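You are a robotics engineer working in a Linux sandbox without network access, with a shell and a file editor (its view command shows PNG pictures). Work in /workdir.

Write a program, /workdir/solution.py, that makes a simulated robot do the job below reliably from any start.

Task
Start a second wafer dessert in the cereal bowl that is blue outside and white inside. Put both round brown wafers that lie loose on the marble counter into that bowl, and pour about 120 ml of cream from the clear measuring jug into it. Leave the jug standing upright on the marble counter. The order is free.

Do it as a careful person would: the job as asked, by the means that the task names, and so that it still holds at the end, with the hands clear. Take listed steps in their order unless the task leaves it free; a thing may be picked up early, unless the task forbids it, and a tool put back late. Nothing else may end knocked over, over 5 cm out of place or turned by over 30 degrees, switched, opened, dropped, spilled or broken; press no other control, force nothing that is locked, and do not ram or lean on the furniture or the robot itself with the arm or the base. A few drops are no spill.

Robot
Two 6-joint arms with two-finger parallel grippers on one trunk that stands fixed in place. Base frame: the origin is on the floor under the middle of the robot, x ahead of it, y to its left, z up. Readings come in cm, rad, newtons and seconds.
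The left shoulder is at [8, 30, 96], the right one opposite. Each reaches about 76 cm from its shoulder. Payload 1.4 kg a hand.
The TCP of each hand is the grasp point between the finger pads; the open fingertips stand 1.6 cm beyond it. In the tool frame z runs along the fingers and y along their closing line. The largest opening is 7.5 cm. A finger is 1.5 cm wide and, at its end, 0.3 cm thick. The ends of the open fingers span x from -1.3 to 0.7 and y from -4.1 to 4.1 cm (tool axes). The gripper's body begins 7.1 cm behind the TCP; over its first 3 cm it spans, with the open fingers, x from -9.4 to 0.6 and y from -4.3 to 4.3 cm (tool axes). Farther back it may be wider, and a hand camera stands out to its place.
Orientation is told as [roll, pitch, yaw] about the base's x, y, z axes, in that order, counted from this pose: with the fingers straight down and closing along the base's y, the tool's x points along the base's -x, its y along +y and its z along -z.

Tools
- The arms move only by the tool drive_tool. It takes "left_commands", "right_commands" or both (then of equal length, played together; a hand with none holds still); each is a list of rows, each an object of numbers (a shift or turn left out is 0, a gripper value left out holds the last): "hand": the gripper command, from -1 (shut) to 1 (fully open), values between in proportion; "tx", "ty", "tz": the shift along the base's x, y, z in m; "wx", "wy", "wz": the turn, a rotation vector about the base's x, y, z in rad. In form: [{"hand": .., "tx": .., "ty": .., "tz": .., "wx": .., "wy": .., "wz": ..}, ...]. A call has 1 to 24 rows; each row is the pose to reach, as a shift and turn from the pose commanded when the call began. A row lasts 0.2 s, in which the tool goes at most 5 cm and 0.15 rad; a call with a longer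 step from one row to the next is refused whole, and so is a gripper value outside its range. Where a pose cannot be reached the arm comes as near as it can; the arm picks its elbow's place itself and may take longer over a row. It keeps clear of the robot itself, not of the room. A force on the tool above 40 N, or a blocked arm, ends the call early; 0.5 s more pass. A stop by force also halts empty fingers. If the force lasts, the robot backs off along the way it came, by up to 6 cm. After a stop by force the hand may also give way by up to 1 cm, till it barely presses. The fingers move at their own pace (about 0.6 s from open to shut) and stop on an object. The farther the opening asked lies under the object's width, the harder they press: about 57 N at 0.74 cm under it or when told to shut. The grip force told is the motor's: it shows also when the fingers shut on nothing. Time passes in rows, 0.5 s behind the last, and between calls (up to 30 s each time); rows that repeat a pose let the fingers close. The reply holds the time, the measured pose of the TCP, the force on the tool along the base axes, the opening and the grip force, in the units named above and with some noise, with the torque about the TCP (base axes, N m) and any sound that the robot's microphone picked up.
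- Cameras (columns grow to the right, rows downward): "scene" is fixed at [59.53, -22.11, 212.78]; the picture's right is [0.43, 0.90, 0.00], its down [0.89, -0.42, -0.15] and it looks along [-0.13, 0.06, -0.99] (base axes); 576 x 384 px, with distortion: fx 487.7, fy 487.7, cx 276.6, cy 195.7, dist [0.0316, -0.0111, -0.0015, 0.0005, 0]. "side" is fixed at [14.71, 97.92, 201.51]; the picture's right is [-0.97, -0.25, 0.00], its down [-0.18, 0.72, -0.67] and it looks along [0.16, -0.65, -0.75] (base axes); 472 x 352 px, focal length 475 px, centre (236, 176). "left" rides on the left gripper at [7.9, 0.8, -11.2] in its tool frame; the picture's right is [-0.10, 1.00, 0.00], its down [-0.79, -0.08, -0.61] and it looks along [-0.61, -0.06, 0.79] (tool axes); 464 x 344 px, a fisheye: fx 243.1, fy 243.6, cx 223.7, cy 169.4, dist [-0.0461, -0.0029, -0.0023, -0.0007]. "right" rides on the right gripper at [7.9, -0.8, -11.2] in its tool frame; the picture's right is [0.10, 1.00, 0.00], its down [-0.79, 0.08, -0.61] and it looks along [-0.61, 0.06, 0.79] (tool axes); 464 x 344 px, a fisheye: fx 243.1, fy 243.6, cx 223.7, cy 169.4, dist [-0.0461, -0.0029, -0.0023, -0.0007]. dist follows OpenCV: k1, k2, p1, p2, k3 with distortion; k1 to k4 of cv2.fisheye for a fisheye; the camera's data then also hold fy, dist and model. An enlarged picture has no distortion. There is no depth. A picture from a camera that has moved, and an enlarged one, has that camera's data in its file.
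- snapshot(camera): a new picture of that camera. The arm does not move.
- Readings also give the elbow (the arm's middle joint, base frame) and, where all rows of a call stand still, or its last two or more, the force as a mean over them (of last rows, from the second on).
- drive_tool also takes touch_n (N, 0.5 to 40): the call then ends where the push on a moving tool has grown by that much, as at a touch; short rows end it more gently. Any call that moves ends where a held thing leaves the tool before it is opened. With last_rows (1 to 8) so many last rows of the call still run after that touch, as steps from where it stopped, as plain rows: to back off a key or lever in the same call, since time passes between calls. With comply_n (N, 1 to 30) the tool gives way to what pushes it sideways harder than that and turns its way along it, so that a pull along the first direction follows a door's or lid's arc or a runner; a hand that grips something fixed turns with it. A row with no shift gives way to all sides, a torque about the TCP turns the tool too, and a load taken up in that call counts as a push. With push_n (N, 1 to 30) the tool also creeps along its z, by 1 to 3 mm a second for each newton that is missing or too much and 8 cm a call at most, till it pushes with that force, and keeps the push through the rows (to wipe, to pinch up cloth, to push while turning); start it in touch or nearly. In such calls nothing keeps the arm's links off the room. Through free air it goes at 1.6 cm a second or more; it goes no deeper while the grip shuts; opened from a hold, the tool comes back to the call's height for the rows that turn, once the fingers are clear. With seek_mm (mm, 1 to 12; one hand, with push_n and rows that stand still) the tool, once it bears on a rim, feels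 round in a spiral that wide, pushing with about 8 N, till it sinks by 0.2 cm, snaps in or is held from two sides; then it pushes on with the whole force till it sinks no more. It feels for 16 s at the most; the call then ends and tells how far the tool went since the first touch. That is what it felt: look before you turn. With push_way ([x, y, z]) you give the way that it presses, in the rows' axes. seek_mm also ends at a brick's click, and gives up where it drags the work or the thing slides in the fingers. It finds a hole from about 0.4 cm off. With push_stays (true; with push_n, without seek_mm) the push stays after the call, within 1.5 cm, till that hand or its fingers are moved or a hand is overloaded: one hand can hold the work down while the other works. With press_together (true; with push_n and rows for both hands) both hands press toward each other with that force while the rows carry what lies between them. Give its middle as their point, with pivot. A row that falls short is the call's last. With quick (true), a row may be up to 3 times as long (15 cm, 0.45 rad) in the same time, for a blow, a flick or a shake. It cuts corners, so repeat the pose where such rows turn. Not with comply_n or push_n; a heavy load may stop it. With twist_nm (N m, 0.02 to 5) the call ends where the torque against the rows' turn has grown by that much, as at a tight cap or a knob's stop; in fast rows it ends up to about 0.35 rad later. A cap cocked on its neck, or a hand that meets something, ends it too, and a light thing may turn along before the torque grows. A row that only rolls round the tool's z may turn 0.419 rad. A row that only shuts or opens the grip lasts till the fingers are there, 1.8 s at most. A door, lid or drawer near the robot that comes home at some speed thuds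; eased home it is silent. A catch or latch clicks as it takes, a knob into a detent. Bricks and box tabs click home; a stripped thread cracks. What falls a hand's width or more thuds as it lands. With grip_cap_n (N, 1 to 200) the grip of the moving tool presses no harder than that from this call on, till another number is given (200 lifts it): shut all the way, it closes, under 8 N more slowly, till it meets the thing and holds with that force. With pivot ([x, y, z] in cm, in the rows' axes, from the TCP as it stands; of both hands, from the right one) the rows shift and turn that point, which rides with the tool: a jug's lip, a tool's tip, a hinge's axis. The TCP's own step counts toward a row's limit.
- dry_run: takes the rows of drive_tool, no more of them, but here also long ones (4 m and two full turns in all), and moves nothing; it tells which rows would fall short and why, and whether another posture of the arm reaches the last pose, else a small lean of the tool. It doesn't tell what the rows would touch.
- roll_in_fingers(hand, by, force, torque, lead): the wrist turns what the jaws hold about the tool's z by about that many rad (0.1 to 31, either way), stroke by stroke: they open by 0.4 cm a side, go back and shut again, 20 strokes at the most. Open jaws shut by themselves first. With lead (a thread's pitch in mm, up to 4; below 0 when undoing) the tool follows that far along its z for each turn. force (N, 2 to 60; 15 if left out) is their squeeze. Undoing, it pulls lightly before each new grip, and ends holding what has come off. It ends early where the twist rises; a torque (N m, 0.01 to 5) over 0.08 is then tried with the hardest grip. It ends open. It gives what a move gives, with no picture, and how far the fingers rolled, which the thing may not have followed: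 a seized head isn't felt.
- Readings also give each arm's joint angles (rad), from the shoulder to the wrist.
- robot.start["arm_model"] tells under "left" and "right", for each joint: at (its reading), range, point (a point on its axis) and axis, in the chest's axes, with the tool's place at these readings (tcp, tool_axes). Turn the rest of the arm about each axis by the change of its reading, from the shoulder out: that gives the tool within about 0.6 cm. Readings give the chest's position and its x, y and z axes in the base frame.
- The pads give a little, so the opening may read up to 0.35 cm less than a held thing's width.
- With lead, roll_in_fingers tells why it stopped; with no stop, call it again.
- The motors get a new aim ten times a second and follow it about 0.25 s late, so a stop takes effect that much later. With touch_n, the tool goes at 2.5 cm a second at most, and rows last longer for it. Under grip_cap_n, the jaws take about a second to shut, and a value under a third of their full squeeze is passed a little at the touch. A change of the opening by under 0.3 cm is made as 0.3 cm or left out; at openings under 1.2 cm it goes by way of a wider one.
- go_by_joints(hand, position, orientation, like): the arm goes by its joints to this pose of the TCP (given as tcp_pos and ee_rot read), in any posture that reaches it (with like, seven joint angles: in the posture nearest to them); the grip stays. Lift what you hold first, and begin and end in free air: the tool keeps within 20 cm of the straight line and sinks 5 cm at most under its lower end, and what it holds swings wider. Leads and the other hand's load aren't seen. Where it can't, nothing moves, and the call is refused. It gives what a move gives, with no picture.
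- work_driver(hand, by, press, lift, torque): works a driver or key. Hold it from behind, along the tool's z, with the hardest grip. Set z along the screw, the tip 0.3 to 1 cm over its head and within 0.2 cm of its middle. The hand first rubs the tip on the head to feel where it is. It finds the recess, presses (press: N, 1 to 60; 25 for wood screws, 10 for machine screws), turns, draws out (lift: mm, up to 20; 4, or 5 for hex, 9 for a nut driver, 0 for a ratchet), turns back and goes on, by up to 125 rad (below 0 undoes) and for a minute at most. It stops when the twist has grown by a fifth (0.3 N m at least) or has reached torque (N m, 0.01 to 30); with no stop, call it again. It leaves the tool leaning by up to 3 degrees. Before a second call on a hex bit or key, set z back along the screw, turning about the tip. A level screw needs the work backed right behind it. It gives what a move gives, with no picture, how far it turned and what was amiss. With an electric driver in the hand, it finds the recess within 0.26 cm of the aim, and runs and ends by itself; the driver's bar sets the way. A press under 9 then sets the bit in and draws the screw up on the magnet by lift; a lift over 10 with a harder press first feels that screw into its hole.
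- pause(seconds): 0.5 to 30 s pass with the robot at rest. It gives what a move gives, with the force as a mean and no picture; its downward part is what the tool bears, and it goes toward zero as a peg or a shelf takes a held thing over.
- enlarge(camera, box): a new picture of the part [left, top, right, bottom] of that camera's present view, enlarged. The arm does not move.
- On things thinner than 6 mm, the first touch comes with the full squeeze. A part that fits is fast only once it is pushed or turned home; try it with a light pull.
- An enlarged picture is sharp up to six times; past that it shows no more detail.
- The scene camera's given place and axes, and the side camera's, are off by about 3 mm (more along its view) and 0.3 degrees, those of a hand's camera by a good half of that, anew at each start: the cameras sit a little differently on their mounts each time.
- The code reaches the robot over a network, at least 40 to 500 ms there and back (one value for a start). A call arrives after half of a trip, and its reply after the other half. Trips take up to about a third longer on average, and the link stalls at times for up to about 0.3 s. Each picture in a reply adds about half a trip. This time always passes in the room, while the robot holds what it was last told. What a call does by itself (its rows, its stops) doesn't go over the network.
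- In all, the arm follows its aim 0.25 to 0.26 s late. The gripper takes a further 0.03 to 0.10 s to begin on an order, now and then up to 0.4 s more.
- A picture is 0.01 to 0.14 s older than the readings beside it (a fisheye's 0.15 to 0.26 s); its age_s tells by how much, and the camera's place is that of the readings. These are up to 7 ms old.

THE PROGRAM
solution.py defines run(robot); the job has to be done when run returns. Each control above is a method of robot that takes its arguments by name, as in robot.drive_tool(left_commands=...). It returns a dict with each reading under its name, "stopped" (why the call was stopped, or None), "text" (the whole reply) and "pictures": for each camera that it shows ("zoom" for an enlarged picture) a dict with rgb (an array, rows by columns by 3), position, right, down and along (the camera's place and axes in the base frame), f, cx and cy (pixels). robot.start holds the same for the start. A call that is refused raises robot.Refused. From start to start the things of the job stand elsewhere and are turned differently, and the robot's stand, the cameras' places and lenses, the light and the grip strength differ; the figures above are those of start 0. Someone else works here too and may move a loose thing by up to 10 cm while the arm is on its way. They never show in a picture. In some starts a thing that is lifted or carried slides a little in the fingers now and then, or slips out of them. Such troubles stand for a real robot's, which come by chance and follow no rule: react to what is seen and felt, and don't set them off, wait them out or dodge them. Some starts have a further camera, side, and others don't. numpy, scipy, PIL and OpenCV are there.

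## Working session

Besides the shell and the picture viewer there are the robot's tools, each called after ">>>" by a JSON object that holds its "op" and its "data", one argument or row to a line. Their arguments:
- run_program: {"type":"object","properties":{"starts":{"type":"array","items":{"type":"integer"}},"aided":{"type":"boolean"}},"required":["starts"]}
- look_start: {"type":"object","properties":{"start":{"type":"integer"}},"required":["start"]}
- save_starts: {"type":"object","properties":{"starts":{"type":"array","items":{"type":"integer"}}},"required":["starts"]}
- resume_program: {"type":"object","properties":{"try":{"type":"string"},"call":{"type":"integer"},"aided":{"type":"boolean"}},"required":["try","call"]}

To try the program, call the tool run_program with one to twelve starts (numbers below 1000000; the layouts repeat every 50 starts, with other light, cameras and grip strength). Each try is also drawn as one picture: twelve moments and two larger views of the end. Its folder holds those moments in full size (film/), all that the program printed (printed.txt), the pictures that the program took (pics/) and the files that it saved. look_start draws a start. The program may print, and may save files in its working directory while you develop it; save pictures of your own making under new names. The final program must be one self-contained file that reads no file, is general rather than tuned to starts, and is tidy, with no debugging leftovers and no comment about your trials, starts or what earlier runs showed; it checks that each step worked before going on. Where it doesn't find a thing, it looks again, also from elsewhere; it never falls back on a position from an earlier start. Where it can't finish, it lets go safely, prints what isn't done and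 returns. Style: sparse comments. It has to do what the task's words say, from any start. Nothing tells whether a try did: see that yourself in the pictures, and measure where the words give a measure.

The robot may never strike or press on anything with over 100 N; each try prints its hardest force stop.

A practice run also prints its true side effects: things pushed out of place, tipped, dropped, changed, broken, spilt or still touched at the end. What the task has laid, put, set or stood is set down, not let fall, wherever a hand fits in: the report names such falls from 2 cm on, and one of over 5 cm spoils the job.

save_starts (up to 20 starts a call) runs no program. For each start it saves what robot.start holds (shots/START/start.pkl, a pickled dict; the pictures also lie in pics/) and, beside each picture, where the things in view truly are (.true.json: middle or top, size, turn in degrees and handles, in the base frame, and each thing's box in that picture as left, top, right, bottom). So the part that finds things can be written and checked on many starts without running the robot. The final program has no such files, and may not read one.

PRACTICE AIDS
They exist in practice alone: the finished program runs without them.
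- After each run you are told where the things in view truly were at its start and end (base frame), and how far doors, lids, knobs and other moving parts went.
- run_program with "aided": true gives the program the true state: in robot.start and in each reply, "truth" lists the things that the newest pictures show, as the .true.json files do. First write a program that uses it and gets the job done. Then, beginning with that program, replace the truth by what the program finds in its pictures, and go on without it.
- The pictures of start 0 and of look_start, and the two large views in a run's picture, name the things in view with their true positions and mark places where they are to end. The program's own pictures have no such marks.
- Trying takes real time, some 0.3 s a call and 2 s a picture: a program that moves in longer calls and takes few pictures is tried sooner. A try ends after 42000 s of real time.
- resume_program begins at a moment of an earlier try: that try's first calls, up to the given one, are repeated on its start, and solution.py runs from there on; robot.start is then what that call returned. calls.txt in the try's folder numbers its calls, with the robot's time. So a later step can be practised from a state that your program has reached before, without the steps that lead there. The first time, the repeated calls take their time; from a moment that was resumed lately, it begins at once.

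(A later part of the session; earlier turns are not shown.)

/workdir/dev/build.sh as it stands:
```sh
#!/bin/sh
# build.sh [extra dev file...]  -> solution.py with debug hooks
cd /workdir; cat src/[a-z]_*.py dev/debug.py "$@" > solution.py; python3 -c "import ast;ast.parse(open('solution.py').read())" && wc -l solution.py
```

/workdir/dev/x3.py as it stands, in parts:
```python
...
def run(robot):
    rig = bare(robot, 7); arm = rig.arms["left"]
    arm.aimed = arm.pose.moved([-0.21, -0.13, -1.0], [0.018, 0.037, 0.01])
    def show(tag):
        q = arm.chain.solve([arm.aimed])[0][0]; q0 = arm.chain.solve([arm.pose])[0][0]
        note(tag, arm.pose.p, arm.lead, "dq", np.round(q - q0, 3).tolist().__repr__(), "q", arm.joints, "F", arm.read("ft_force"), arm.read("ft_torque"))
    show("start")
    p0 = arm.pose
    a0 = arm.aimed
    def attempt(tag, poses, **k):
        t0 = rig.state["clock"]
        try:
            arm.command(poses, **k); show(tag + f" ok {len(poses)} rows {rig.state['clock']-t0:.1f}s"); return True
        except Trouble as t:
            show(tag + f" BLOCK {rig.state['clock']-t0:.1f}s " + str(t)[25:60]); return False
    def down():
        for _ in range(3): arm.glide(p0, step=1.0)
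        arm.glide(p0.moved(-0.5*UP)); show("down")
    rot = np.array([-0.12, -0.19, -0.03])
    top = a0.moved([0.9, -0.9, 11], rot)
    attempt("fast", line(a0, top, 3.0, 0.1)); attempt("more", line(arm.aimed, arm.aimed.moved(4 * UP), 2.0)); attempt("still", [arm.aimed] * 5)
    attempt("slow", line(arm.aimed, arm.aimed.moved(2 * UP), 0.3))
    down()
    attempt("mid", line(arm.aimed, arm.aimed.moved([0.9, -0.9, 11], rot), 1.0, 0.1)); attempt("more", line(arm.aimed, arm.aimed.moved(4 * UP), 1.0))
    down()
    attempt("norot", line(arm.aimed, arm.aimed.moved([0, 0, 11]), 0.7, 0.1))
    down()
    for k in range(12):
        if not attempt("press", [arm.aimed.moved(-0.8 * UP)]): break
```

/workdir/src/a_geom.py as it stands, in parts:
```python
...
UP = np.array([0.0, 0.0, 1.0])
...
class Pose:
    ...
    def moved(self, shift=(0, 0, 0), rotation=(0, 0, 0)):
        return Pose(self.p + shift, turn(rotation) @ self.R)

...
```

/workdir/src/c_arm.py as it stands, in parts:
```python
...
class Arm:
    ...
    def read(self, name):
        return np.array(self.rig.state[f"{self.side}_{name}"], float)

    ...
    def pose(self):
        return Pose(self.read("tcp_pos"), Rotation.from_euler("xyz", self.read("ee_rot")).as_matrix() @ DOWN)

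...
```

```bash
cd /workdir; cat runs/019_start7/log.txt | grep -v wafer | cut -c1-260
```

```text
#0 t184 start [ 50.25 -17.67  99.6 ] [[-0.21 -0.13 -1.  ] [0.02 0.04 0.01]] dq [0.005, 0.017, -0.011, 0.022, 0.01, 0.019] q [ 0.67  0.85  1.02  0.12  0.86 -0.25] F [-5.4  4.1 -0.4] [ 0.04 -0.23  0.06]
#1 t185       TRUE bowl [66.40 9.40 93.40] yaw 79.00 tilt 0
#1 t185       TRUE jug [59.60 -16.50 103.00] yaw -170.00 tilt 2
#1 t185 fast ok 4 rows 1.6s [ 50.51 -17.79 105.5 ] [[ 0.43 -0.91  4.1 ] [-0.08 -0.13 -0.02]] dq [0.007, -0.01, -0.048, -0.075, -0.006, -0.032] q [ 0.67  0.86  0.79  0.31  0.86 -0.24] F [-14.1  10.7  -9.1] [-0.14  0.23  0.04]
#2 t186 TEXT 2  left hand out of reach, approached as far as the arm can: row 2 (row 2: the arm is stretched; short by 0.5 cm and 0.0 rad)
#2 t186       TRUE jug [59.30 -16.30 104.30] yaw -170.00 tilt 2
#2 t186 more ok 2 rows 1.1s [ 50.9  -18.   109.63] [[ 0.43 -0.91  4.1 ] [-0.08 -0.13 -0.02]] dq [0.008, -0.027, 0.0, -0.119, -0.002, -0.024] q [ 0.67  1.02  0.33  0.58  0.85 -0.24] F [-5.6  6.3 -3.6] [-0.13  0.16  0.05]
#3 t188       TRUE jug [59.10 -16.20 106.10] yaw -170.00 tilt 2
#3 t188 still ok 5 rows 1.7s [ 50.74 -17.95 109.03] [[ 0.59 -0.96  4.7 ] [-0.09 -0.15 -0.02]] dq [0.007, -0.032, 0.0, -0.136, 0.0, -0.024] q [ 0.67  1.03  0.33  0.6   0.85 -0.24] F [-4.3  4.  -5.3] [-0.07  0.27  0.03]
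#4 t190 TEXT 7  left hand out of reach, approached as far as the arm can: row 3 (row 3: the arm is stretched; short by 0.5 cm and 0.0 rad)
#4 t190 slow ok 7 rows 1.3s [ 50.72 -17.9  106.55] [[ 0.59 -0.96  4.7 ] [-0.09 -0.15 -0.02]] dq [0.007, -0.038, 0.0, -0.125, 0.0, -0.027] q [ 0.67  1.1   0.25  0.68  0.85 -0.24] F [ 1.7 -1.3 -5.1] [0.06 0.49 0.05]
#5 t192       TRUE jug [58.70 -16.20 97.50] yaw -170.00 tilt 2
#6 t192       TRUE jug [58.90 -16.30 98.60] yaw -170.00 tilt 2
#7 t194       TRUE jug [59.10 -16.40 97.40] yaw -170.00 tilt 2
#8 t194 down [ 50.24 -17.86  99.81] [[ 1.65 -1.03  1.54] [-0.04 -0.09 -0.01]] dq [-0.002, 0.055, -0.107, -0.023, -0.003, -0.037] q [ 0.67  0.85  1.03  0.1   0.86 -0.25] F [-9.2  6.5 -3.1] [ 0.02  0.35 -0.01]
#9 t198       TRUE jug [61.00 -18.30 107.90] yaw -171.00 tilt 10
#9 t198 mid ok 12 rows 3.1s [ 51.96 -19.11 109.52] [[ 0.83 -0.68  2.83] [-0.06 -0.13 -0.01]] dq [0.002, 0.041, -0.108, -0.038, -0.006, -0.051] q [ 0.67  0.92  0.63  0.26  0.84 -0.28] F [-12.3   8.2 -10.8] [-0.12  0.33  0.08]
#10 t199 TEXT 4 stopped left hand out of reach, approached as far as the arm can: row 2 (row 2: the arm is stretched; short by 0.3 cm and 0.0 rad) | stops so far: 1 | stopped in row 3 (left hand): the arm was blocked; the commanded pose is now the measured one
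#10 t199       TRUE jug [59.80 -17.20 102.40] yaw -171.00 tilt 2
#10 t199 more BLOCK 1.6s  (stopped in row 3 (left hand): the [ 51.49 -18.86 106.93] [[0. 0. 0.] [0. 0. 0.]] dq [0.0, 0.0, 0.0, 0.0, 0.0, 0.0] q [ 0.67  1.05  0.38  0.51  0.85 -0.24] F [-2.5  2.2 -3.2] [-0.17  0.21 -0.03]
#11 t201       TRUE jug [60.10 -17.30 99.40] yaw -170.00 tilt 3
#12 t203       TRUE jug [59.50 -16.80 97.40] yaw -170.00 tilt 1
#14 t204 down [ 50.36 -17.64  99.84] [[-0.17  0.27  0.68] [0.   0.03 0.01]] dq [-0.002, -0.014, -0.006, 0.025, 0.003, 0.026] q [ 0.67  0.84  1.03  0.09  0.86 -0.26] F [ 7.7 -6.  -0.9] [0.21 0.22 0.06]
#15 t208 TEXT 16  left hand out of reach, approached as far as the arm can: row 15 (row 15: the arm is stretched; short by 0.9 cm and 0.0 rad) | stops so far: 1
#15 t208       TRUE jug [58.40 -15.70 104.80] yaw -169.00 tilt 3
#15 t208 norot ok 16 rows 4.1s [ 50.35 -17.38 108.45] [[-0.17  0.27  0.68] [0.   0.03 0.01]] dq [-0.002, -0.014, 0.0, 0.013, 0.004, 0.029] q [ 0.66  1.03  0.31  0.66  0.87 -0.24] F [ 3.7 -3.6 -3.8] [-0.02  0.48  0.03]
#16 t211       TRUE jug [59.50 -16.50 98.00] yaw -169.00 tilt 2
#17 t212       TRUE jug [59.20 -16.40 97.50] yaw -170.00 tilt 1
#19 t214 down [ 50.42 -17.87  99.86] [[-0.04  0.18  0.56] [0.01 0.05 0.  ]] dq [-0.005, 0.014, -0.065, 0.079, -0.01, 0.024] q [ 0.67  0.85  1.04  0.07  0.86 -0.25] F [-4.1  3.5 -5. ] [-0.08  0.13  0.05]
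#20 t215 press ok 1 rows 1.0s [ 50.58 -17.97  99.78] [[-0.2   0.28 -0.16] [0.02 0.06 0.01]] dq [-0.004, 0.014, -0.049, 0.081, -0.006, 0.026] q [ 0.67  0.85  1.05  0.04  0.86 -0.25] F [ 7.7 -6.9  0. ] [0.26 0.25 0.2 ]
#21 t216 press ok 1 rows 0.9s [ 50.62 -18.04  99.67] [[-0.24  0.35 -0.85] [0.03 0.07 0.01]] dq [-0.004, 0.019, -0.042, 0.084, -0.005, 0.027] q [ 0.67  0.84  1.07  0.01  0.86 -0.25] F [ 7.  -6.6 -0.5] [0.34 0.24 0.23]
#22 t217       TRUE jug [59.70 -16.80 97.50] yaw -169.00 tilt 3
#22 t217 press ok 1 rows 0.9s [ 50.68 -18.17  99.58] [[-0.3   0.48 -1.56] [0.05 0.09 0.01]] dq [-0.005, 0.024, -0.037, 0.094, -0.003, 0.027] q [ 0.67  0.85  1.09 -0.03  0.86 -0.25] F [ 8.1 -6.5  0.7] [0.3  0.24 0.2 ]
#23 t218 press ok 1 rows 0.9s [ 50.76 -18.3   99.46] [[-0.38  0.61 -2.24] [0.06 0.11 0.01]] dq [-0.005, 0.028, -0.033, 0.108, 0.003, 0.028] q [ 0.67  0.85  1.11 -0.07  0.85 -0.25] F [ 9.  -6.8  1.5] [0.34 0.29 0.25]
#24 t218       TRUE jug [59.90 -17.00 97.60] yaw -169.00 tilt 5
#24 t218 press ok 1 rows 0.8s [ 50.81 -18.42  99.35] [[-0.43  0.73 -2.93] [0.07 0.12 0.02]] dq [-0.006, 0.035, -0.036, 0.126, 0.003, 0.028] q [ 0.67  0.85  1.13 -0.12  0.85 -0.26] F [ 9.5 -8.1  0.9] [0.17 0.29 0.07]
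#25 t219 press ok 1 rows 0.9s [ 50.75 -18.36  99.28] [[-0.37  0.67 -3.66] [0.08 0.14 0.02]] dq [-0.005, 0.05, -0.044, 0.134, 0.005, 0.03] q [ 0.67  0.84  1.16 -0.15  0.85 -0.26] F [ 7.6 -5.1  2.9] [0.39 0.33 0.2 ]
#26 t220 press ok 1 rows 0.9s [ 50.79 -18.42  99.15] [[-0.41  0.73 -4.33] [0.09 0.15 0.02]] dq [-0.005, 0.055, -0.034, 0.129, 0.008, 0.031] q [ 0.67  0.84  1.17 -0.17  0.85 -0.26] F [ 3.3 -1.7  3.1] [0.39 0.25 0.23]
#27 t221       TRUE jug [59.90 -17.10 97.70] yaw -169.00 tilt 8
#27 t221 press ok 1 rows 0.9s [ 50.73 -18.59  99.08] [[-0.35  0.9  -5.06] [0.1  0.16 0.02]] dq [-0.007, 0.064, -0.038, 0.147, 0.01, 0.031] q [ 0.67  0.84  1.19 -0.21  0.85 -0.26] F [ 6.9 -4.8  3.6] [0.47 0.3  0.2 ]
#28 t222 press ok 1 rows 0.9s [ 50.87 -18.53  98.94] [[-0.49  0.84 -5.72] [0.11 0.17 0.02]] dq [-0.005, 0.073, -0.037, 0.149, 0.009, 0.032] q [ 0.67  0.84  1.2  -0.24  0.84 -0.26] F [ 2.3 -2.2  3.7] [0.41 0.22 0.24]
#29 t223 press ok 1 rows 0.9s [ 50.88 -18.57  98.91] [[-0.5   0.88 -6.49] [0.12 0.18 0.02]] dq [-0.005, 0.083, -0.034, 0.148, 0.01, 0.031] q [ 0.67  0.84  1.21 -0.26  0.84 -0.26] F [ 6.5 -4.6  8.4] [1.82 0.59 0.03]
#30 t224 press ok 1 rows 0.8s [ 50.97 -18.57  98.89] [[-0.59  0.88 -7.27] [0.12 0.18 0.02]] dq [-0.005, 0.092, -0.02, 0.127, 0.008, 0.029] q [ 0.67  0.84  1.21 -0.27  0.85 -0.26] F [ 5.6 -3.5  9.2] [2.18 0.65 0.21]
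#31 t224 press ok 1 rows 0.9s [ 51.02 -18.6   98.87] [[-0.64  0.91 -8.05] [0.13 0.18 0.01]] dq [-0.005, 0.103, -0.015, 0.119, 0.004, 0.021] q [ 0.67  0.84  1.22 -0.28  0.85 -0.25] F [ 2.9 -2.  13.7] [2.85 0.88 0.36]
```

```bash
cd /workdir; python3 - <<'E'
s=open('dev/x3.py').read()
i=s.index('    attempt("fast"')
s=s[:i]+'''    for k in range(20):
        if not attempt("press", [arm.aimed.moved(-0.7 * UP)]): break
    down()
    # slow lift without any turn of the command
    for k in range(18):
        if not attempt("slowup", [arm.aimed.moved(0.6 * UP)]): break
        if arm.pose.p[2] > 104: break
    down()
    # slow turn of the command alone
    for k in range(16):
        if not attempt("turnup", [arm.aimed.moved(0.2 * UP, rot / 8)]): break
        if arm.pose.p[2] > 104: break
'''
open('dev/x4.py','w').write(s)
E
sh dev/build.sh dev/x4.py
```

```text
1470 solution.py
```

>>> {"op": "resume_program", "data": {
  "try": "017_start7",
  "call": 117,
  "aided": true
}}

```text
start 7: the program crashed; ended at 204 s after 21 calls; force stops 0; side effects: jug is still touched; picture: runs/020_start7/film.png
truly, at the start (base frame, cm): vanilla wafer middle [54.5, 23.3, 90.4], turned -16.0 degrees; cereal bowl middle [66.4, 9.4, 93.4], turned 79.0 degrees; vanilla wafer middle [50.7, 6.5, 90.4], turned -9.0 degrees; measuring jug middle [62.2, -18.9, 97.2], turned 28.0 degrees; counter front top [61.0, 5.0, 90.0], turned -90.0 degrees; right dish cupboard door middle [52.4, -21.9, 51.1], turned to 0.0 degrees (shut 0.0, open 108.0); left dish cupboard door middle [52.4, 17.9, 51.1], turned to 0.0 degrees (shut 0.0, open 108.0)
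truly, at the end (base frame, cm): vanilla wafer middle [67.2, 7.5, 91.6], turned -15.0 degrees; cereal bowl middle [66.4, 9.4, 93.4], turned 79.0 degrees; vanilla wafer middle [68.3, 8.8, 91.2], turned 27.0 degrees; measuring jug middle [60.4, -17.7, 97.6], turned -170.0 degrees; counter front top [61.0, 5.0, 90.0], turned -90.0 degrees; banana slice middle [88.5, -4.8, 93.7], turned 74.0 degrees; banana slice middle [91.6, -7.6, 93.9], turned -150.0 degrees; banana slice middle [89.7, -1.9, 93.4], turned -38.0 degrees; banana slice middle [91.6, -4.6, 93.1], turned 46.0 degrees; banana slice middle [91.7, 0.2, 93.1], turned -120.0 degrees; banana slice middle [94.7, -7.1, 93.2], turned 129.0 degrees; stand mixer beater middle [87.0, -46.0, 103.1], turned to 0.0 degrees (shut 0.0, open 180.0); mixer bowl middle [87.0, -47.8, 101.6], turned -90.0 degrees
truly, parts that move: right dish cupboard door turns from 0 (shut) to 108 (open) degrees: 0 at the start, 0 to 0 on the way, 0 at the end; left dish cupboard door turns from 0 (shut) to 108 (open) degrees: 0 at the start, 0 to 0 on the way, 0 at the end; stand mixer beater turns from 0 (shut) to 180 (open) degrees: 0 at the start, 0 to 0 on the way, 0 at the end
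Traceback (most recent call last):
  File "solution.py", line 1461, in run
    down()
    ~~~~^^
  File "solution.py", line 1455, in down
    for _ in range(3): arm.glide(p0, step=1.0)
                       ~~~~~~~~~^^^^^^^^^^^^^^
  File "solution.py", line 663, in glide
    return self.follow([pose for a, b in zip((self.pose,) + goals, goals) for pose in line(a, b, step, swing)])
           ~~~~~~~~~~~^^^^^^^^^^^^^^^^^^^^^^^^^^^^^^^^^^^^^^^^^^^^^^^^^^^^^^^^^^^^^^^^^^^^^^^^^^^^^^^^^^^^^^^^^
  File "solution.py", line 660, in follow
    return self.command([pose.moved(*lead) for pose in poses], **options)
           ~~~~~~~~~~~~^^^^^^^^^^^^^^^^^^^^^^^^^^^^^^^^^^^^^^^^^^^^^^^^^^
  File "solution.py", line 649, in command
    raise Trouble(f"the {self.side} hand was stopped ({reply['stopped']})")
<run_path>.Trouble: the left hand was stopped (stopped in row 3 (left hand): the arm was blocked; the commanded pose is now the measured one)
```

```bash
cd /workdir; cat runs/020_start7/log.txt | grep -v wafer | cut -c1-250
```

```text
#0 t184 start [ 50.25 -17.67  99.6 ] [[-0.21 -0.13 -1.  ] [0.02 0.04 0.01]] dq [0.005, 0.017, -0.011, 0.022, 0.01, 0.019] q [ 0.67  0.85  1.02  0.12  0.86 -0.25] F [-5.4  4.1 -0.4] [ 0.04 -0.23  0.06]
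#1 t185       TRUE bowl [66.40 9.40 93.40] yaw 79.00 tilt 0
#1 t185       TRUE jug [59.50 -16.20 97.40] yaw -170.00 tilt 1
#1 t185 press ok 1 rows 1.0s [ 50.28 -17.69  99.55] [[-0.24 -0.11 -1.65] [0.02 0.04 0.01]] dq [0.005, 0.018, 0.013, -0.003, 0.01, 0.019] q [ 0.67  0.85  1.02  0.12  0.86 -0.25] F [0.4 0.1 3.2] [ 0.34 -0.14  0.13]
#2 t186 press ok 1 rows 0.9s [ 50.39 -17.9   99.41] [[-0.35  0.1  -2.21] [0.03 0.05 0.01]] dq [0.003, 0.02, 0.017, 0.011, 0.011, 0.018] q [ 0.67  0.86  1.03  0.08  0.86 -0.25] F [ 4.  -2.6  5.5] [ 0.55 -0.12  0.26]
#3 t187 press ok 1 rows 0.9s [ 50.52 -17.98  99.28] [[-0.48  0.18 -2.78] [0.04 0.06 0.01]] dq [0.004, 0.024, 0.021, 0.019, 0.013, 0.017] q [ 0.67  0.86  1.04  0.05  0.86 -0.25] F [ 3.8 -2.9  5.8] [ 0.6  -0.08  0.19]
#4 t188 press ok 1 rows 0.9s [ 50.56 -18.06  99.22] [[-0.52  0.26 -3.42] [0.05 0.07 0.01]] dq [0.004, 0.031, 0.024, 0.025, 0.016, 0.011] q [ 0.67  0.86  1.06  0.02  0.85 -0.24] F [ 4.2 -2.5  6.4] [0.63 0.07 0.13]
#5 t188       TRUE jug [59.70 -16.40 97.30] yaw -167.00 tilt 0
#5 t188 press ok 1 rows 0.8s [ 50.66 -18.1   99.15] [[-0.62  0.3  -4.05] [0.06 0.07 0.01]] dq [0.005, 0.036, 0.029, 0.028, 0.016, 0.002] q [ 0.67  0.86  1.07 -0.01  0.85 -0.23] F [ 5.2 -3.6  8.2] [0.67 0.15 0.31]
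#6 t189 press ok 1 rows 0.9s [ 50.61 -18.32  99.05] [[-0.57  0.52 -4.65] [0.08 0.08 0.01]] dq [0.003, 0.042, 0.027, 0.044, 0.02, -0.002] q [ 0.67  0.86  1.09 -0.04  0.85 -0.23] F [ 1.6 -0.5  8.1] [0.56 0.12 0.29]
#7 t190 press ok 1 rows 1.1s [ 50.72 -18.33  99.02] [[-0.68  0.53 -5.32] [0.09 0.09 0.02]] dq [0.006, 0.048, 0.035, 0.044, 0.027, -0.002] q [ 0.67  0.86  1.1  -0.07  0.84 -0.23] F [ 5.5 -3.2  8.1] [0.64 0.17 0.28]
#8 t191       TRUE jug [59.80 -16.70 97.30] yaw -168.00 tilt 2
#8 t191 press ok 1 rows 0.9s [ 50.65 -18.47  98.92] [[-0.61  0.67 -5.92] [0.09 0.1  0.02]] dq [0.004, 0.055, 0.039, 0.041, 0.029, -0.003] q [ 0.67  0.86  1.11 -0.09  0.84 -0.23] F [0.3 2.  8.8] [0.61 0.16 0.26]
#9 t192 press ok 1 rows 0.9s [ 50.63 -18.63  98.82] [[-0.59  0.83 -6.52] [0.1  0.11 0.03]] dq [0.002, 0.062, 0.038, 0.052, 0.032, -0.005] q [ 0.67  0.86  1.13 -0.12  0.84 -0.22] F [-0.5  0.7  9.3] [0.7  0.13 0.3 ]
#10 t193 press ok 1 rows 0.9s [ 50.62 -18.74  98.76] [[-0.58  0.94 -7.16] [0.12 0.12 0.03]] dq [0.002, 0.07, 0.038, 0.06, 0.037, -0.008] q [ 0.67  0.86  1.14 -0.15  0.83 -0.22] F [ 1.7 -0.3  9.1] [0.63 0.12 0.38]
#11 t194       TRUE jug [59.80 -17.10 97.40] yaw -168.00 tilt 3
#11 t194 press ok 1 rows 0.9s [ 50.62 -18.78  98.63] [[-0.58  0.98 -7.73] [0.12 0.13 0.03]] dq [0.002, 0.079, 0.034, 0.069, 0.041, -0.008] q [ 0.67  0.86  1.15 -0.18  0.83 -0.22] F [-3.8  4.6  9.2] [0.61 0.16 0.26]
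#12 t195       TRUE jug [60.10 -17.30 97.50] yaw -168.00 tilt 4
#12 t195 press ok 1 rows 0.8s [ 50.87 -18.98  98.55] [[-0.83  1.18 -8.35] [0.14 0.14 0.04]] dq [0.003, 0.078, 0.043, 0.083, 0.043, -0.007] q [ 0.67  0.87  1.15 -0.21  0.83 -0.22] F [-0.3  1.3 10.6] [0.59 0.09 0.33]
#13 t196 press ok 1 rows 0.9s [ 50.85 -19.01  98.46] [[-0.81  1.21 -8.96] [0.14 0.14 0.04]] dq [0.003, 0.087, 0.051, 0.065, 0.045, -0.006] q [ 0.67  0.88  1.15 -0.21  0.83 -0.22] F [-2.9  2.1 13.1] [1.63 0.24 0.25]
#14 t196 press ok 1 rows 0.9s [ 50.84 -19.05  98.41] [[-0.8   1.25 -9.61] [0.14 0.14 0.04]] dq [0.002, 0.098, 0.057, 0.052, 0.045, -0.008] q [ 0.67  0.88  1.15 -0.22  0.83 -0.22] F [-1.   2.3 15. ] [2.21 0.47 0.13]
#15 t197       TRUE jug [60.40 -17.10 97.50] yaw -167.00 tilt 4
#15 t197 press ok 1 rows 0.9s [ 51.17 -18.99  98.46] [[ -1.13   1.19 -10.36] [0.14 0.14 0.02]] dq [0.003, 0.11, 0.061, 0.043, 0.026, -0.019] q [ 0.67  0.88  1.16 -0.23  0.84 -0.21] F [ 1.3 -1.4 18.5] [3.17 0.84 0.12]
#16 t198 press ok 1 rows 0.9s [ 51.3  -19.02  98.41] [[ -1.26   1.22 -11.01] [0.14 0.14 0.01]] dq [0.002, 0.12, 0.068, 0.028, 0.016, -0.022] q [ 0.67  0.88  1.16 -0.23  0.85 -0.21] F [-0.8  1.8 19.8] [3.49 0.94 0.17]
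#17 t199 press ok 1 rows 0.9s [ 51.42 -18.96  98.37] [[ -1.38   1.16 -11.67] [0.14 0.14 0.01]] dq [0.004, 0.131, 0.073, 0.013, 0.017, -0.025] q [ 0.67  0.88  1.16 -0.24  0.85 -0.2 ] F [-3.   3.  21.1] [3.93 1.02 0.33]
#18 t200       TRUE jug [60.70 -16.90 97.50] yaw -166.00 tilt 4
#18 t200 press ok 1 rows 0.9s [ 51.47 -18.99  98.4 ] [[ -1.43   1.19 -12.4 ] [ 0.15  0.14 -0.  ]] dq [0.004, 0.144, 0.071, 0.013, 0.013, -0.039] q [ 0.67  0.88  1.16 -0.25  0.86 -0.19] F [-3.1  3.3 22.6] [4.18 1.19 0.46]
#19 t201 press ok 1 rows 0.8s [ 51.65 -18.92  98.4 ] [[ -1.61   1.12 -13.1 ] [ 0.16  0.13 -0.01]] dq [0.006, 0.156, 0.075, 0.003, 0.01, -0.049] q [ 0.67  0.88  1.16 -0.26  0.86 -0.18] F [-5.1  5.1 25.7] [4.61 1.39 0.65]
#20 t202 press ok 1 rows 0.9s [ 51.61 -19.03  98.42] [[ -1.57   1.23 -13.82] [ 0.16  0.13 -0.01]] dq [0.005, 0.169, 0.075, -0.002, 0.008, -0.061] q [ 0.67  0.89  1.16 -0.27  0.86 -0.17] F [-7.2  7.  26.8] [4.86 1.45 0.73]
#21 t204 TEXT 3 stopped stops so far: 1 | stopped in row 3 (left hand): the arm was blocked; the commanded pose is now the measured one
#21 t204       TRUE jug [60.40 -17.70 97.60] yaw -170.00 tilt 7
```

```bash
cd /workdir && ls && wc -l src/*.py && cat dev/build.sh && cat dev/debug.py && cat src/c_arm.py
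```

```text
dev
pics
runs
shots
solution.py
src
start0
  251 src/a_geom.py
  263 src/b_things.py
  225 src/c_arm.py
   90 src/d_scene.py
  136 src/e_wafer.py
  128 src/f_jug.py
  233 src/g_pour.py
   64 src/h_job.py
 1390 total
#!/bin/sh
# build.sh [extra dev file...]  -> solution.py with debug hooks
cd /workdir; cat src/[a-z]_*.py dev/debug.py "$@" > solution.py; python3 -c "import ast;ast.parse(open('solution.py').read())" && wc -l solution.py


# ---- dev only ----
import re as _re
np.set_printoptions(precision=2, suppress=True, linewidth=200)
_rig = []
_log = open("log.txt", "w")
def _fmt(a):
    if isinstance(a, (float, np.floating)): return f"{a:.2f}"
    if isinstance(a, (list, tuple)): return "[" + " ".join(_fmt(x) for x in a) + "]"
    return str(a)
_print = print
def note(*a):
    r = _rig[0]
    _print(f"#{r.n} t{r.state['clock']:.0f}", *map(_fmt, a), file=_log, flush=True)
def print(*a):
    _print(*a); note("PRINT", *a)
_init, _call = Rig.__init__, Rig.call
def _i(self, robot):
    _rig[:] = [self]; self.n = 0; self.last = {}; _init(self, robot)
def _c(self, name, **k):
    r = _call(self, name, **k); self.n += 1
    if name == "drive_tool":
        odd = [l for l in r["text"].splitlines() if not _re.match(r"\s*(clock|left_|right_|chest|truth|\[|\w+ joints allow)", l)]
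        rows = len(k.get("left_commands") or k.get("right_commands"))
        if r["stopped"] or len(odd) > 1 or (odd and len(odd[0]) > 40): note("TEXT", rows, "stopped" if r["stopped"] else "", " | ".join(odd)[:400])
    seen = {}
    for t in r.get("truth", []):
        if t["name"] in ("vanilla wafer", "cereal bowl", "measuring jug") and (t["name"] != "vanilla wafer" or t["centre"][0] < 76):
            seen.setdefault(t["name"], []).append(t)
    for n, ts in seen.items():
        for t in ts:
            key = np.r_[t["centre"], t.get("tilt", 0) / 5, (t.get("yaw", 0) / 10 if "jug" in n else 0)]
            old = self.last.setdefault(n, [])
            if not any(np.abs(key - o).max() < 0.25 for o in old[-6:]):
                old.append(key); note("      TRUE", n.split()[1], t["centre"], "yaw", t.get("yaw"), "tilt", t.get("tilt"))
    return r
Rig.__init__, Rig.call = _i, _c


DOWN = np.diag([-1.0, 1.0, -1.0])
HAND_CAMERA = (7.9, 0, -11.2)
ELBOW_STRAIGHT = 0.45
JOINT_MARGIN = 0.07
ROW_KEYS = ("tx", "ty", "tz", "wx", "wy", "wz")


def aim(azimuth, pitch):
    """Fingers that lean by pitch from straight down toward azimuth, and close level."""
    return about_z(azimuth) @ turn([0, -pitch, 0]) @ DOWN


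def backed(pose, distance):
    return pose.moved(-distance * pose.R[:, 2])


def line(a, b, step=2.0, swing=0.08):
    n = max(1, int(np.ceil((np.array(a.off(b)) / (step, swing)).max())))
    return [a.toward(b, (i + 1) / n) for i in range(n)]


def hand_balls(opening):
    """The hand as balls (x, y, z, radius) in the tool's frame."""
    finger = [(-0.4, 0.15, 1.0, 0.1), (-0.8, 0.4, -1.5, 0.7), (-0.8, 0.8, -4, 1.2), (-3.5, 0.8, -4.5, 1.3),
              (-0.9, 1.0, -6.3, 1.5), (-4.4, 1.0, -6.5, 1.5), (-8, 1.0, -6.8, 1.5)]
    balls = [(x, side * (opening / 2 + y), z, r) for x, y, z, r in finger for side in (-1, 1)]
    balls += [(x, y, -8.9, 2.0) for x in (-1.2, -4.4, -7.6) for y in (-2.5, 0, 2.5)]
    balls += [(-4.4, 0, -13, 3.5), (-9.5, 0, -12, 2.5), (-4.4, 0, -18, 4.5), (-4.4, 0, -24, 5.5),
              (1, 0, -13, 1.0), (4.5, 0, -12, 1.0), (*HAND_CAMERA, 1.8)]
    return np.array(balls)


def hand_at(poses, opening):
    balls = hand_balls(opening)
    return np.array([pose(balls[:, :3]) for pose in poses]), balls[:, 3]


def clearance(poses, opening, things):
    """For each pose, the room between the hand and the points of things or the counter."""
    points, radii = hand_at(poses, opening)
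    room = points[..., 2] - COUNTER + 2.0 * (radii < 1.25) * (hand_balls(opening)[:, 2] > -5)
    if len(things):
        room = np.minimum(room, cKDTree(things).query(points, distance_upper_bound=12)[0])
    return (room - radii).min(1)


class Chain:
    """An arm's kinematics, for many poses at once."""

    def __init__(self, model, chest):
        self.live = norm(model["axis"], axis=1) > 0.5
        self.rest, self.limits, points, axes = (np.array(model[k], float)[self.live] for k in ("at", "range", "point", "axis"))
        self.points, self.axes = points + chest, unit(axes)
        self.limits[2, 0] = ELBOW_STRAIGHT
        self.limits += [JOINT_MARGIN, -JOINT_MARGIN]
        self.tool = Pose(np.array(model["tcp"]) + chest, Rotation.from_matrix(np.transpose(model["tool_axes"])).as_matrix())

    def forward(self, joints):
        R, t = np.tile(np.eye(3), (len(joints), 1, 1)), np.zeros((len(joints), 3))
        places, axes = [], []
        for axis, point, angle in zip(self.axes, self.points, (joints - self.rest).T):
            places.append(R @ point + t)
            axes.append(R @ axis)
            R = R @ Rotation.from_rotvec(angle[:, None] * axis).as_matrix()
            t = places[-1] - R @ point
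        return R @ self.tool.p + t, R @ self.tool.R, np.stack(places, 1), np.stack(axes, 1)

    def poses(self, joints):
        return [Pose(p, R) for p, R in zip(*self.forward(joints)[:2])]

    def solve(self, poses):
        """The joints for each pose, and their slack to the limits (below 0 where it is out of reach)."""
        goal_p, goal_R = np.array([pose.p for pose in poses]), np.array([pose.R for pose in poses])
        joints = np.tile(self.rest, (len(poses), 1))
        for _ in range(22):
            p, R, places, axes = self.forward(joints)
            miss = np.c_[(goal_p - p) / 20, turn_of(goal_R @ R.transpose(0, 2, 1))]
            slope = np.concatenate([np.cross(axes, p[:, None] - places) / 20, axes], -1)
            pull = (slope @ miss[..., None])[..., 0]
            slope *= ~((joints <= self.limits[:, 0]) & (pull < 0) | (joints >= self.limits[:, 1]) & (pull > 0))[..., None]
            damping = (1e-3 + 0.5 * norm(miss, axis=1))[:, None, None] * np.eye(6)
            step = np.linalg.solve(slope @ slope.transpose(0, 2, 1) + damping, slope @ miss[..., None])[..., 0]
            step *= np.minimum(1, 0.4 / (np.abs(step).max(1, keepdims=True) + 1e-9))
            joints = np.clip(joints + step, *self.limits.T)
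        slack = np.minimum(joints - self.limits[:, 0], self.limits[:, 1] - joints).min(1)
        return joints, slack - 5 * norm(miss, axis=1)

    def sweep(self, a, b):
        """Poses along an even motion of the joints, short enough for rows."""
        trial = self.poses(np.linspace(a, b, 11))
        longest = np.max([x.off(y) for x, y in zip(trial, trial[1:])], 0)
        return self.poses(np.linspace(a, b, 2 + int(10 * (longest / (3.0, 0.11)).max())))[1:]


class Arm:
    def __init__(self, rig, side):
        self.rig, self.side, self.sign = rig, side, 1 if side == "left" else -1
        start = rig.robot.start
        self.chain = Chain(start["arm_model"][side], np.array(start["chest position"]))
        self.aimed = self.pose

    def read(self, name):
        return np.array(self.rig.state[f"{self.side}_{name}"], float)

    @property
    def pose(self):
        return Pose(self.read("tcp_pos"), Rotation.from_euler("xyz", self.read("ee_rot")).as_matrix() @ DOWN)

    @property
    def joints(self):
        return self.read("joint angles")[self.chain.live]

    @property
    def width(self):
        return float(self.read("width"))

    @property
    def lead(self):
        """How far the command lies ahead of the soft arm: a shift and a turn."""
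        return self.aimed.p - self.pose.p, turn_of(self.aimed.R @ self.pose.R.T)

    def command(self, poses, opening=None, **options):
        """Drives through these commanded poses. Tells whether the arm could reach them all."""
        for i in range(0, len(poses), 24):
            lead, batch = self.lead, poses[i:i + 24]
            rows = [dict(zip(ROW_KEYS, np.r_[(pose.p - self.aimed.p) / 100, turn_of(pose.R @ self.aimed.R.T)].tolist()))
                    for pose in batch]
            for row in rows if opening is not None else []:
                row["hand"] = float(np.clip(opening / 3.75 - 1, -1, 1))
            reply = self.rig.call("drive_tool", **{self.side + "_commands": rows}, **options)
            if reply["stopped"]:
                self.aimed = self.pose
                raise Trouble(f"the {self.side} hand was stopped ({reply['stopped']})")
            if "out of reach" in reply["text"]:
                self.aimed = self.pose.moved(*lead)
                return False
            self.aimed = batch[-1]
        return True

    def follow(self, poses, start=None, **options):
        """Drives along poses that begin at start, with the command's present lead."""
        start = start or self.pose
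        lead = self.aimed.p - start.p, turn_of(self.aimed.R @ start.R.T)
        return self.command([pose.moved(*lead) for pose in poses], **options)

    def glide(self, *goals, step=2.0, swing=0.08):
        return self.follow([pose for a, b in zip((self.pose,) + goals, goals) for pose in line(a, b, step, swing)])

    def settle(self, goal, near, tries=3, step=1.0):
        for _ in range(tries):
            if np.all(np.array(self.pose.off(goal)) < (near, 0.03)):
                break
            self.glide(goal, step=step, swing=0.05)
        if self.pose.off(goal)[0] > near + 1.5:
            raise Trouble(f"the {self.side} hand doesn't get to its place")

    def grip(self, opening, **options):
        self.command([self.aimed] * 3, opening, **options)

    def route(self, goal, things, opening):
        here, routes = self.pose, []
        ends = clearance([here, goal], opening, things)
        for up, down in ((0, 0), (6, 0), (0, 6), (6, 6), (12, 12), (20, 20)):
            stops = [backed(end, rise / 2).moved(UP * rise * 0.7) for end, rise in ((here, up), (goal, down)) if rise]
            joints = [self.joints, *self.chain.solve(stops + [goal])[0]]
            poses = [pose for a, b in zip(joints, joints[1:]) for pose in self.chain.sweep(a, b)]
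            from_ends = np.array([[norm(pose.p - end.p) for end in (here, goal)] for pose in poses])
            needed = np.minimum(3.0, (ends - 0.5 + 0.2 * from_ends).min(1))
            routes.append((min(0, (clearance(poses, opening, things) - needed).min()), -len(poses), poses))
        lack, _, poses = max(routes, key=lambda route: route[:2])
        if lack < -1.5:
            raise Trouble(f"the {self.side} hand has no free way")
        return poses

    def travel(self, goal, things, opening=None):
        """Goes by the joints to goal, over the things."""
        for _ in range(4):
            poses = self.route(goal, things, max(self.width, opening or 0))
            self.follow(poses, self.chain.poses(self.joints[None])[0], opening=opening)
            if np.all(np.array(self.pose.off(poses[-1])) < (3.5, 0.2)):
                return
        raise Trouble(f"the {self.side} hand doesn't get to its place")


class Rig:
    """The robot with its latest readings, its arms and its cameras."""

    def __init__(self, robot):
        self.robot, self.state = robot, dict(robot.start)
        self.arms = {side: Arm(self, side) for side in ("left", "right")}
        self.seen = {name: View(picture) for name, picture in robot.start["pictures"].items()}
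        self.mounts = {side: arm.pose.inverse() * Pose(self.seen[side].eye, self.seen[side].axes.T)
                       for side, arm in self.arms.items()}

    def call(self, name, **arguments):
        try:
            reply = getattr(self.robot, name)(**arguments)
        except self.robot.Refused as refusal:
            raise Trouble(f"{name} was refused: {refusal}")
        self.state.update(reply)
        return reply

    def look(self, camera):
        return View(self.call("snapshot", camera=camera)["pictures"][camera])

    def close_look(self, camera, points, margin):
        """An enlarged picture of these points and of what lies within margin of them."""
        lens = self.seen[camera]
        if camera in self.arms:
            place = self.arms[camera].pose * self.mounts[camera]
            lens.eye, lens.axes = place.p, place.R.T
        d = (np.atleast_2d(points) - lens.eye) @ lens.axes.T
        depth = np.maximum(d[:, 2:], 1.0)
        window = np.clip([((d[:, :2] - margin) / depth).min(0), ((d[:, :2] + margin) / depth).max(0)], -2, 2)
        widest = np.abs(window).max(0)
        widest *= min(1, 1.95 / norm(widest))
        (x0, y0), (x1, y1) = np.clip(window, -widest, widest)
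        corners = lens.project(lens.eye + np.array([[[x, y, 1] for x in (x0, x1)] for y in (y0, y1)]) @ lens.axes)
        low = np.maximum([corners[:, 0, 0].max(), corners[0, :, 1].max()], 0)
        high = np.minimum([corners[:, 1, 0].min(), corners[1, :, 1].min()], lens.size)
        if (high - low).min() < 16:
            return self.look(camera)
        return View(self.call("enlarge", camera=camera, box=[int(round(v)) for v in (*low, *high)])["pictures"]["zoom"])
```

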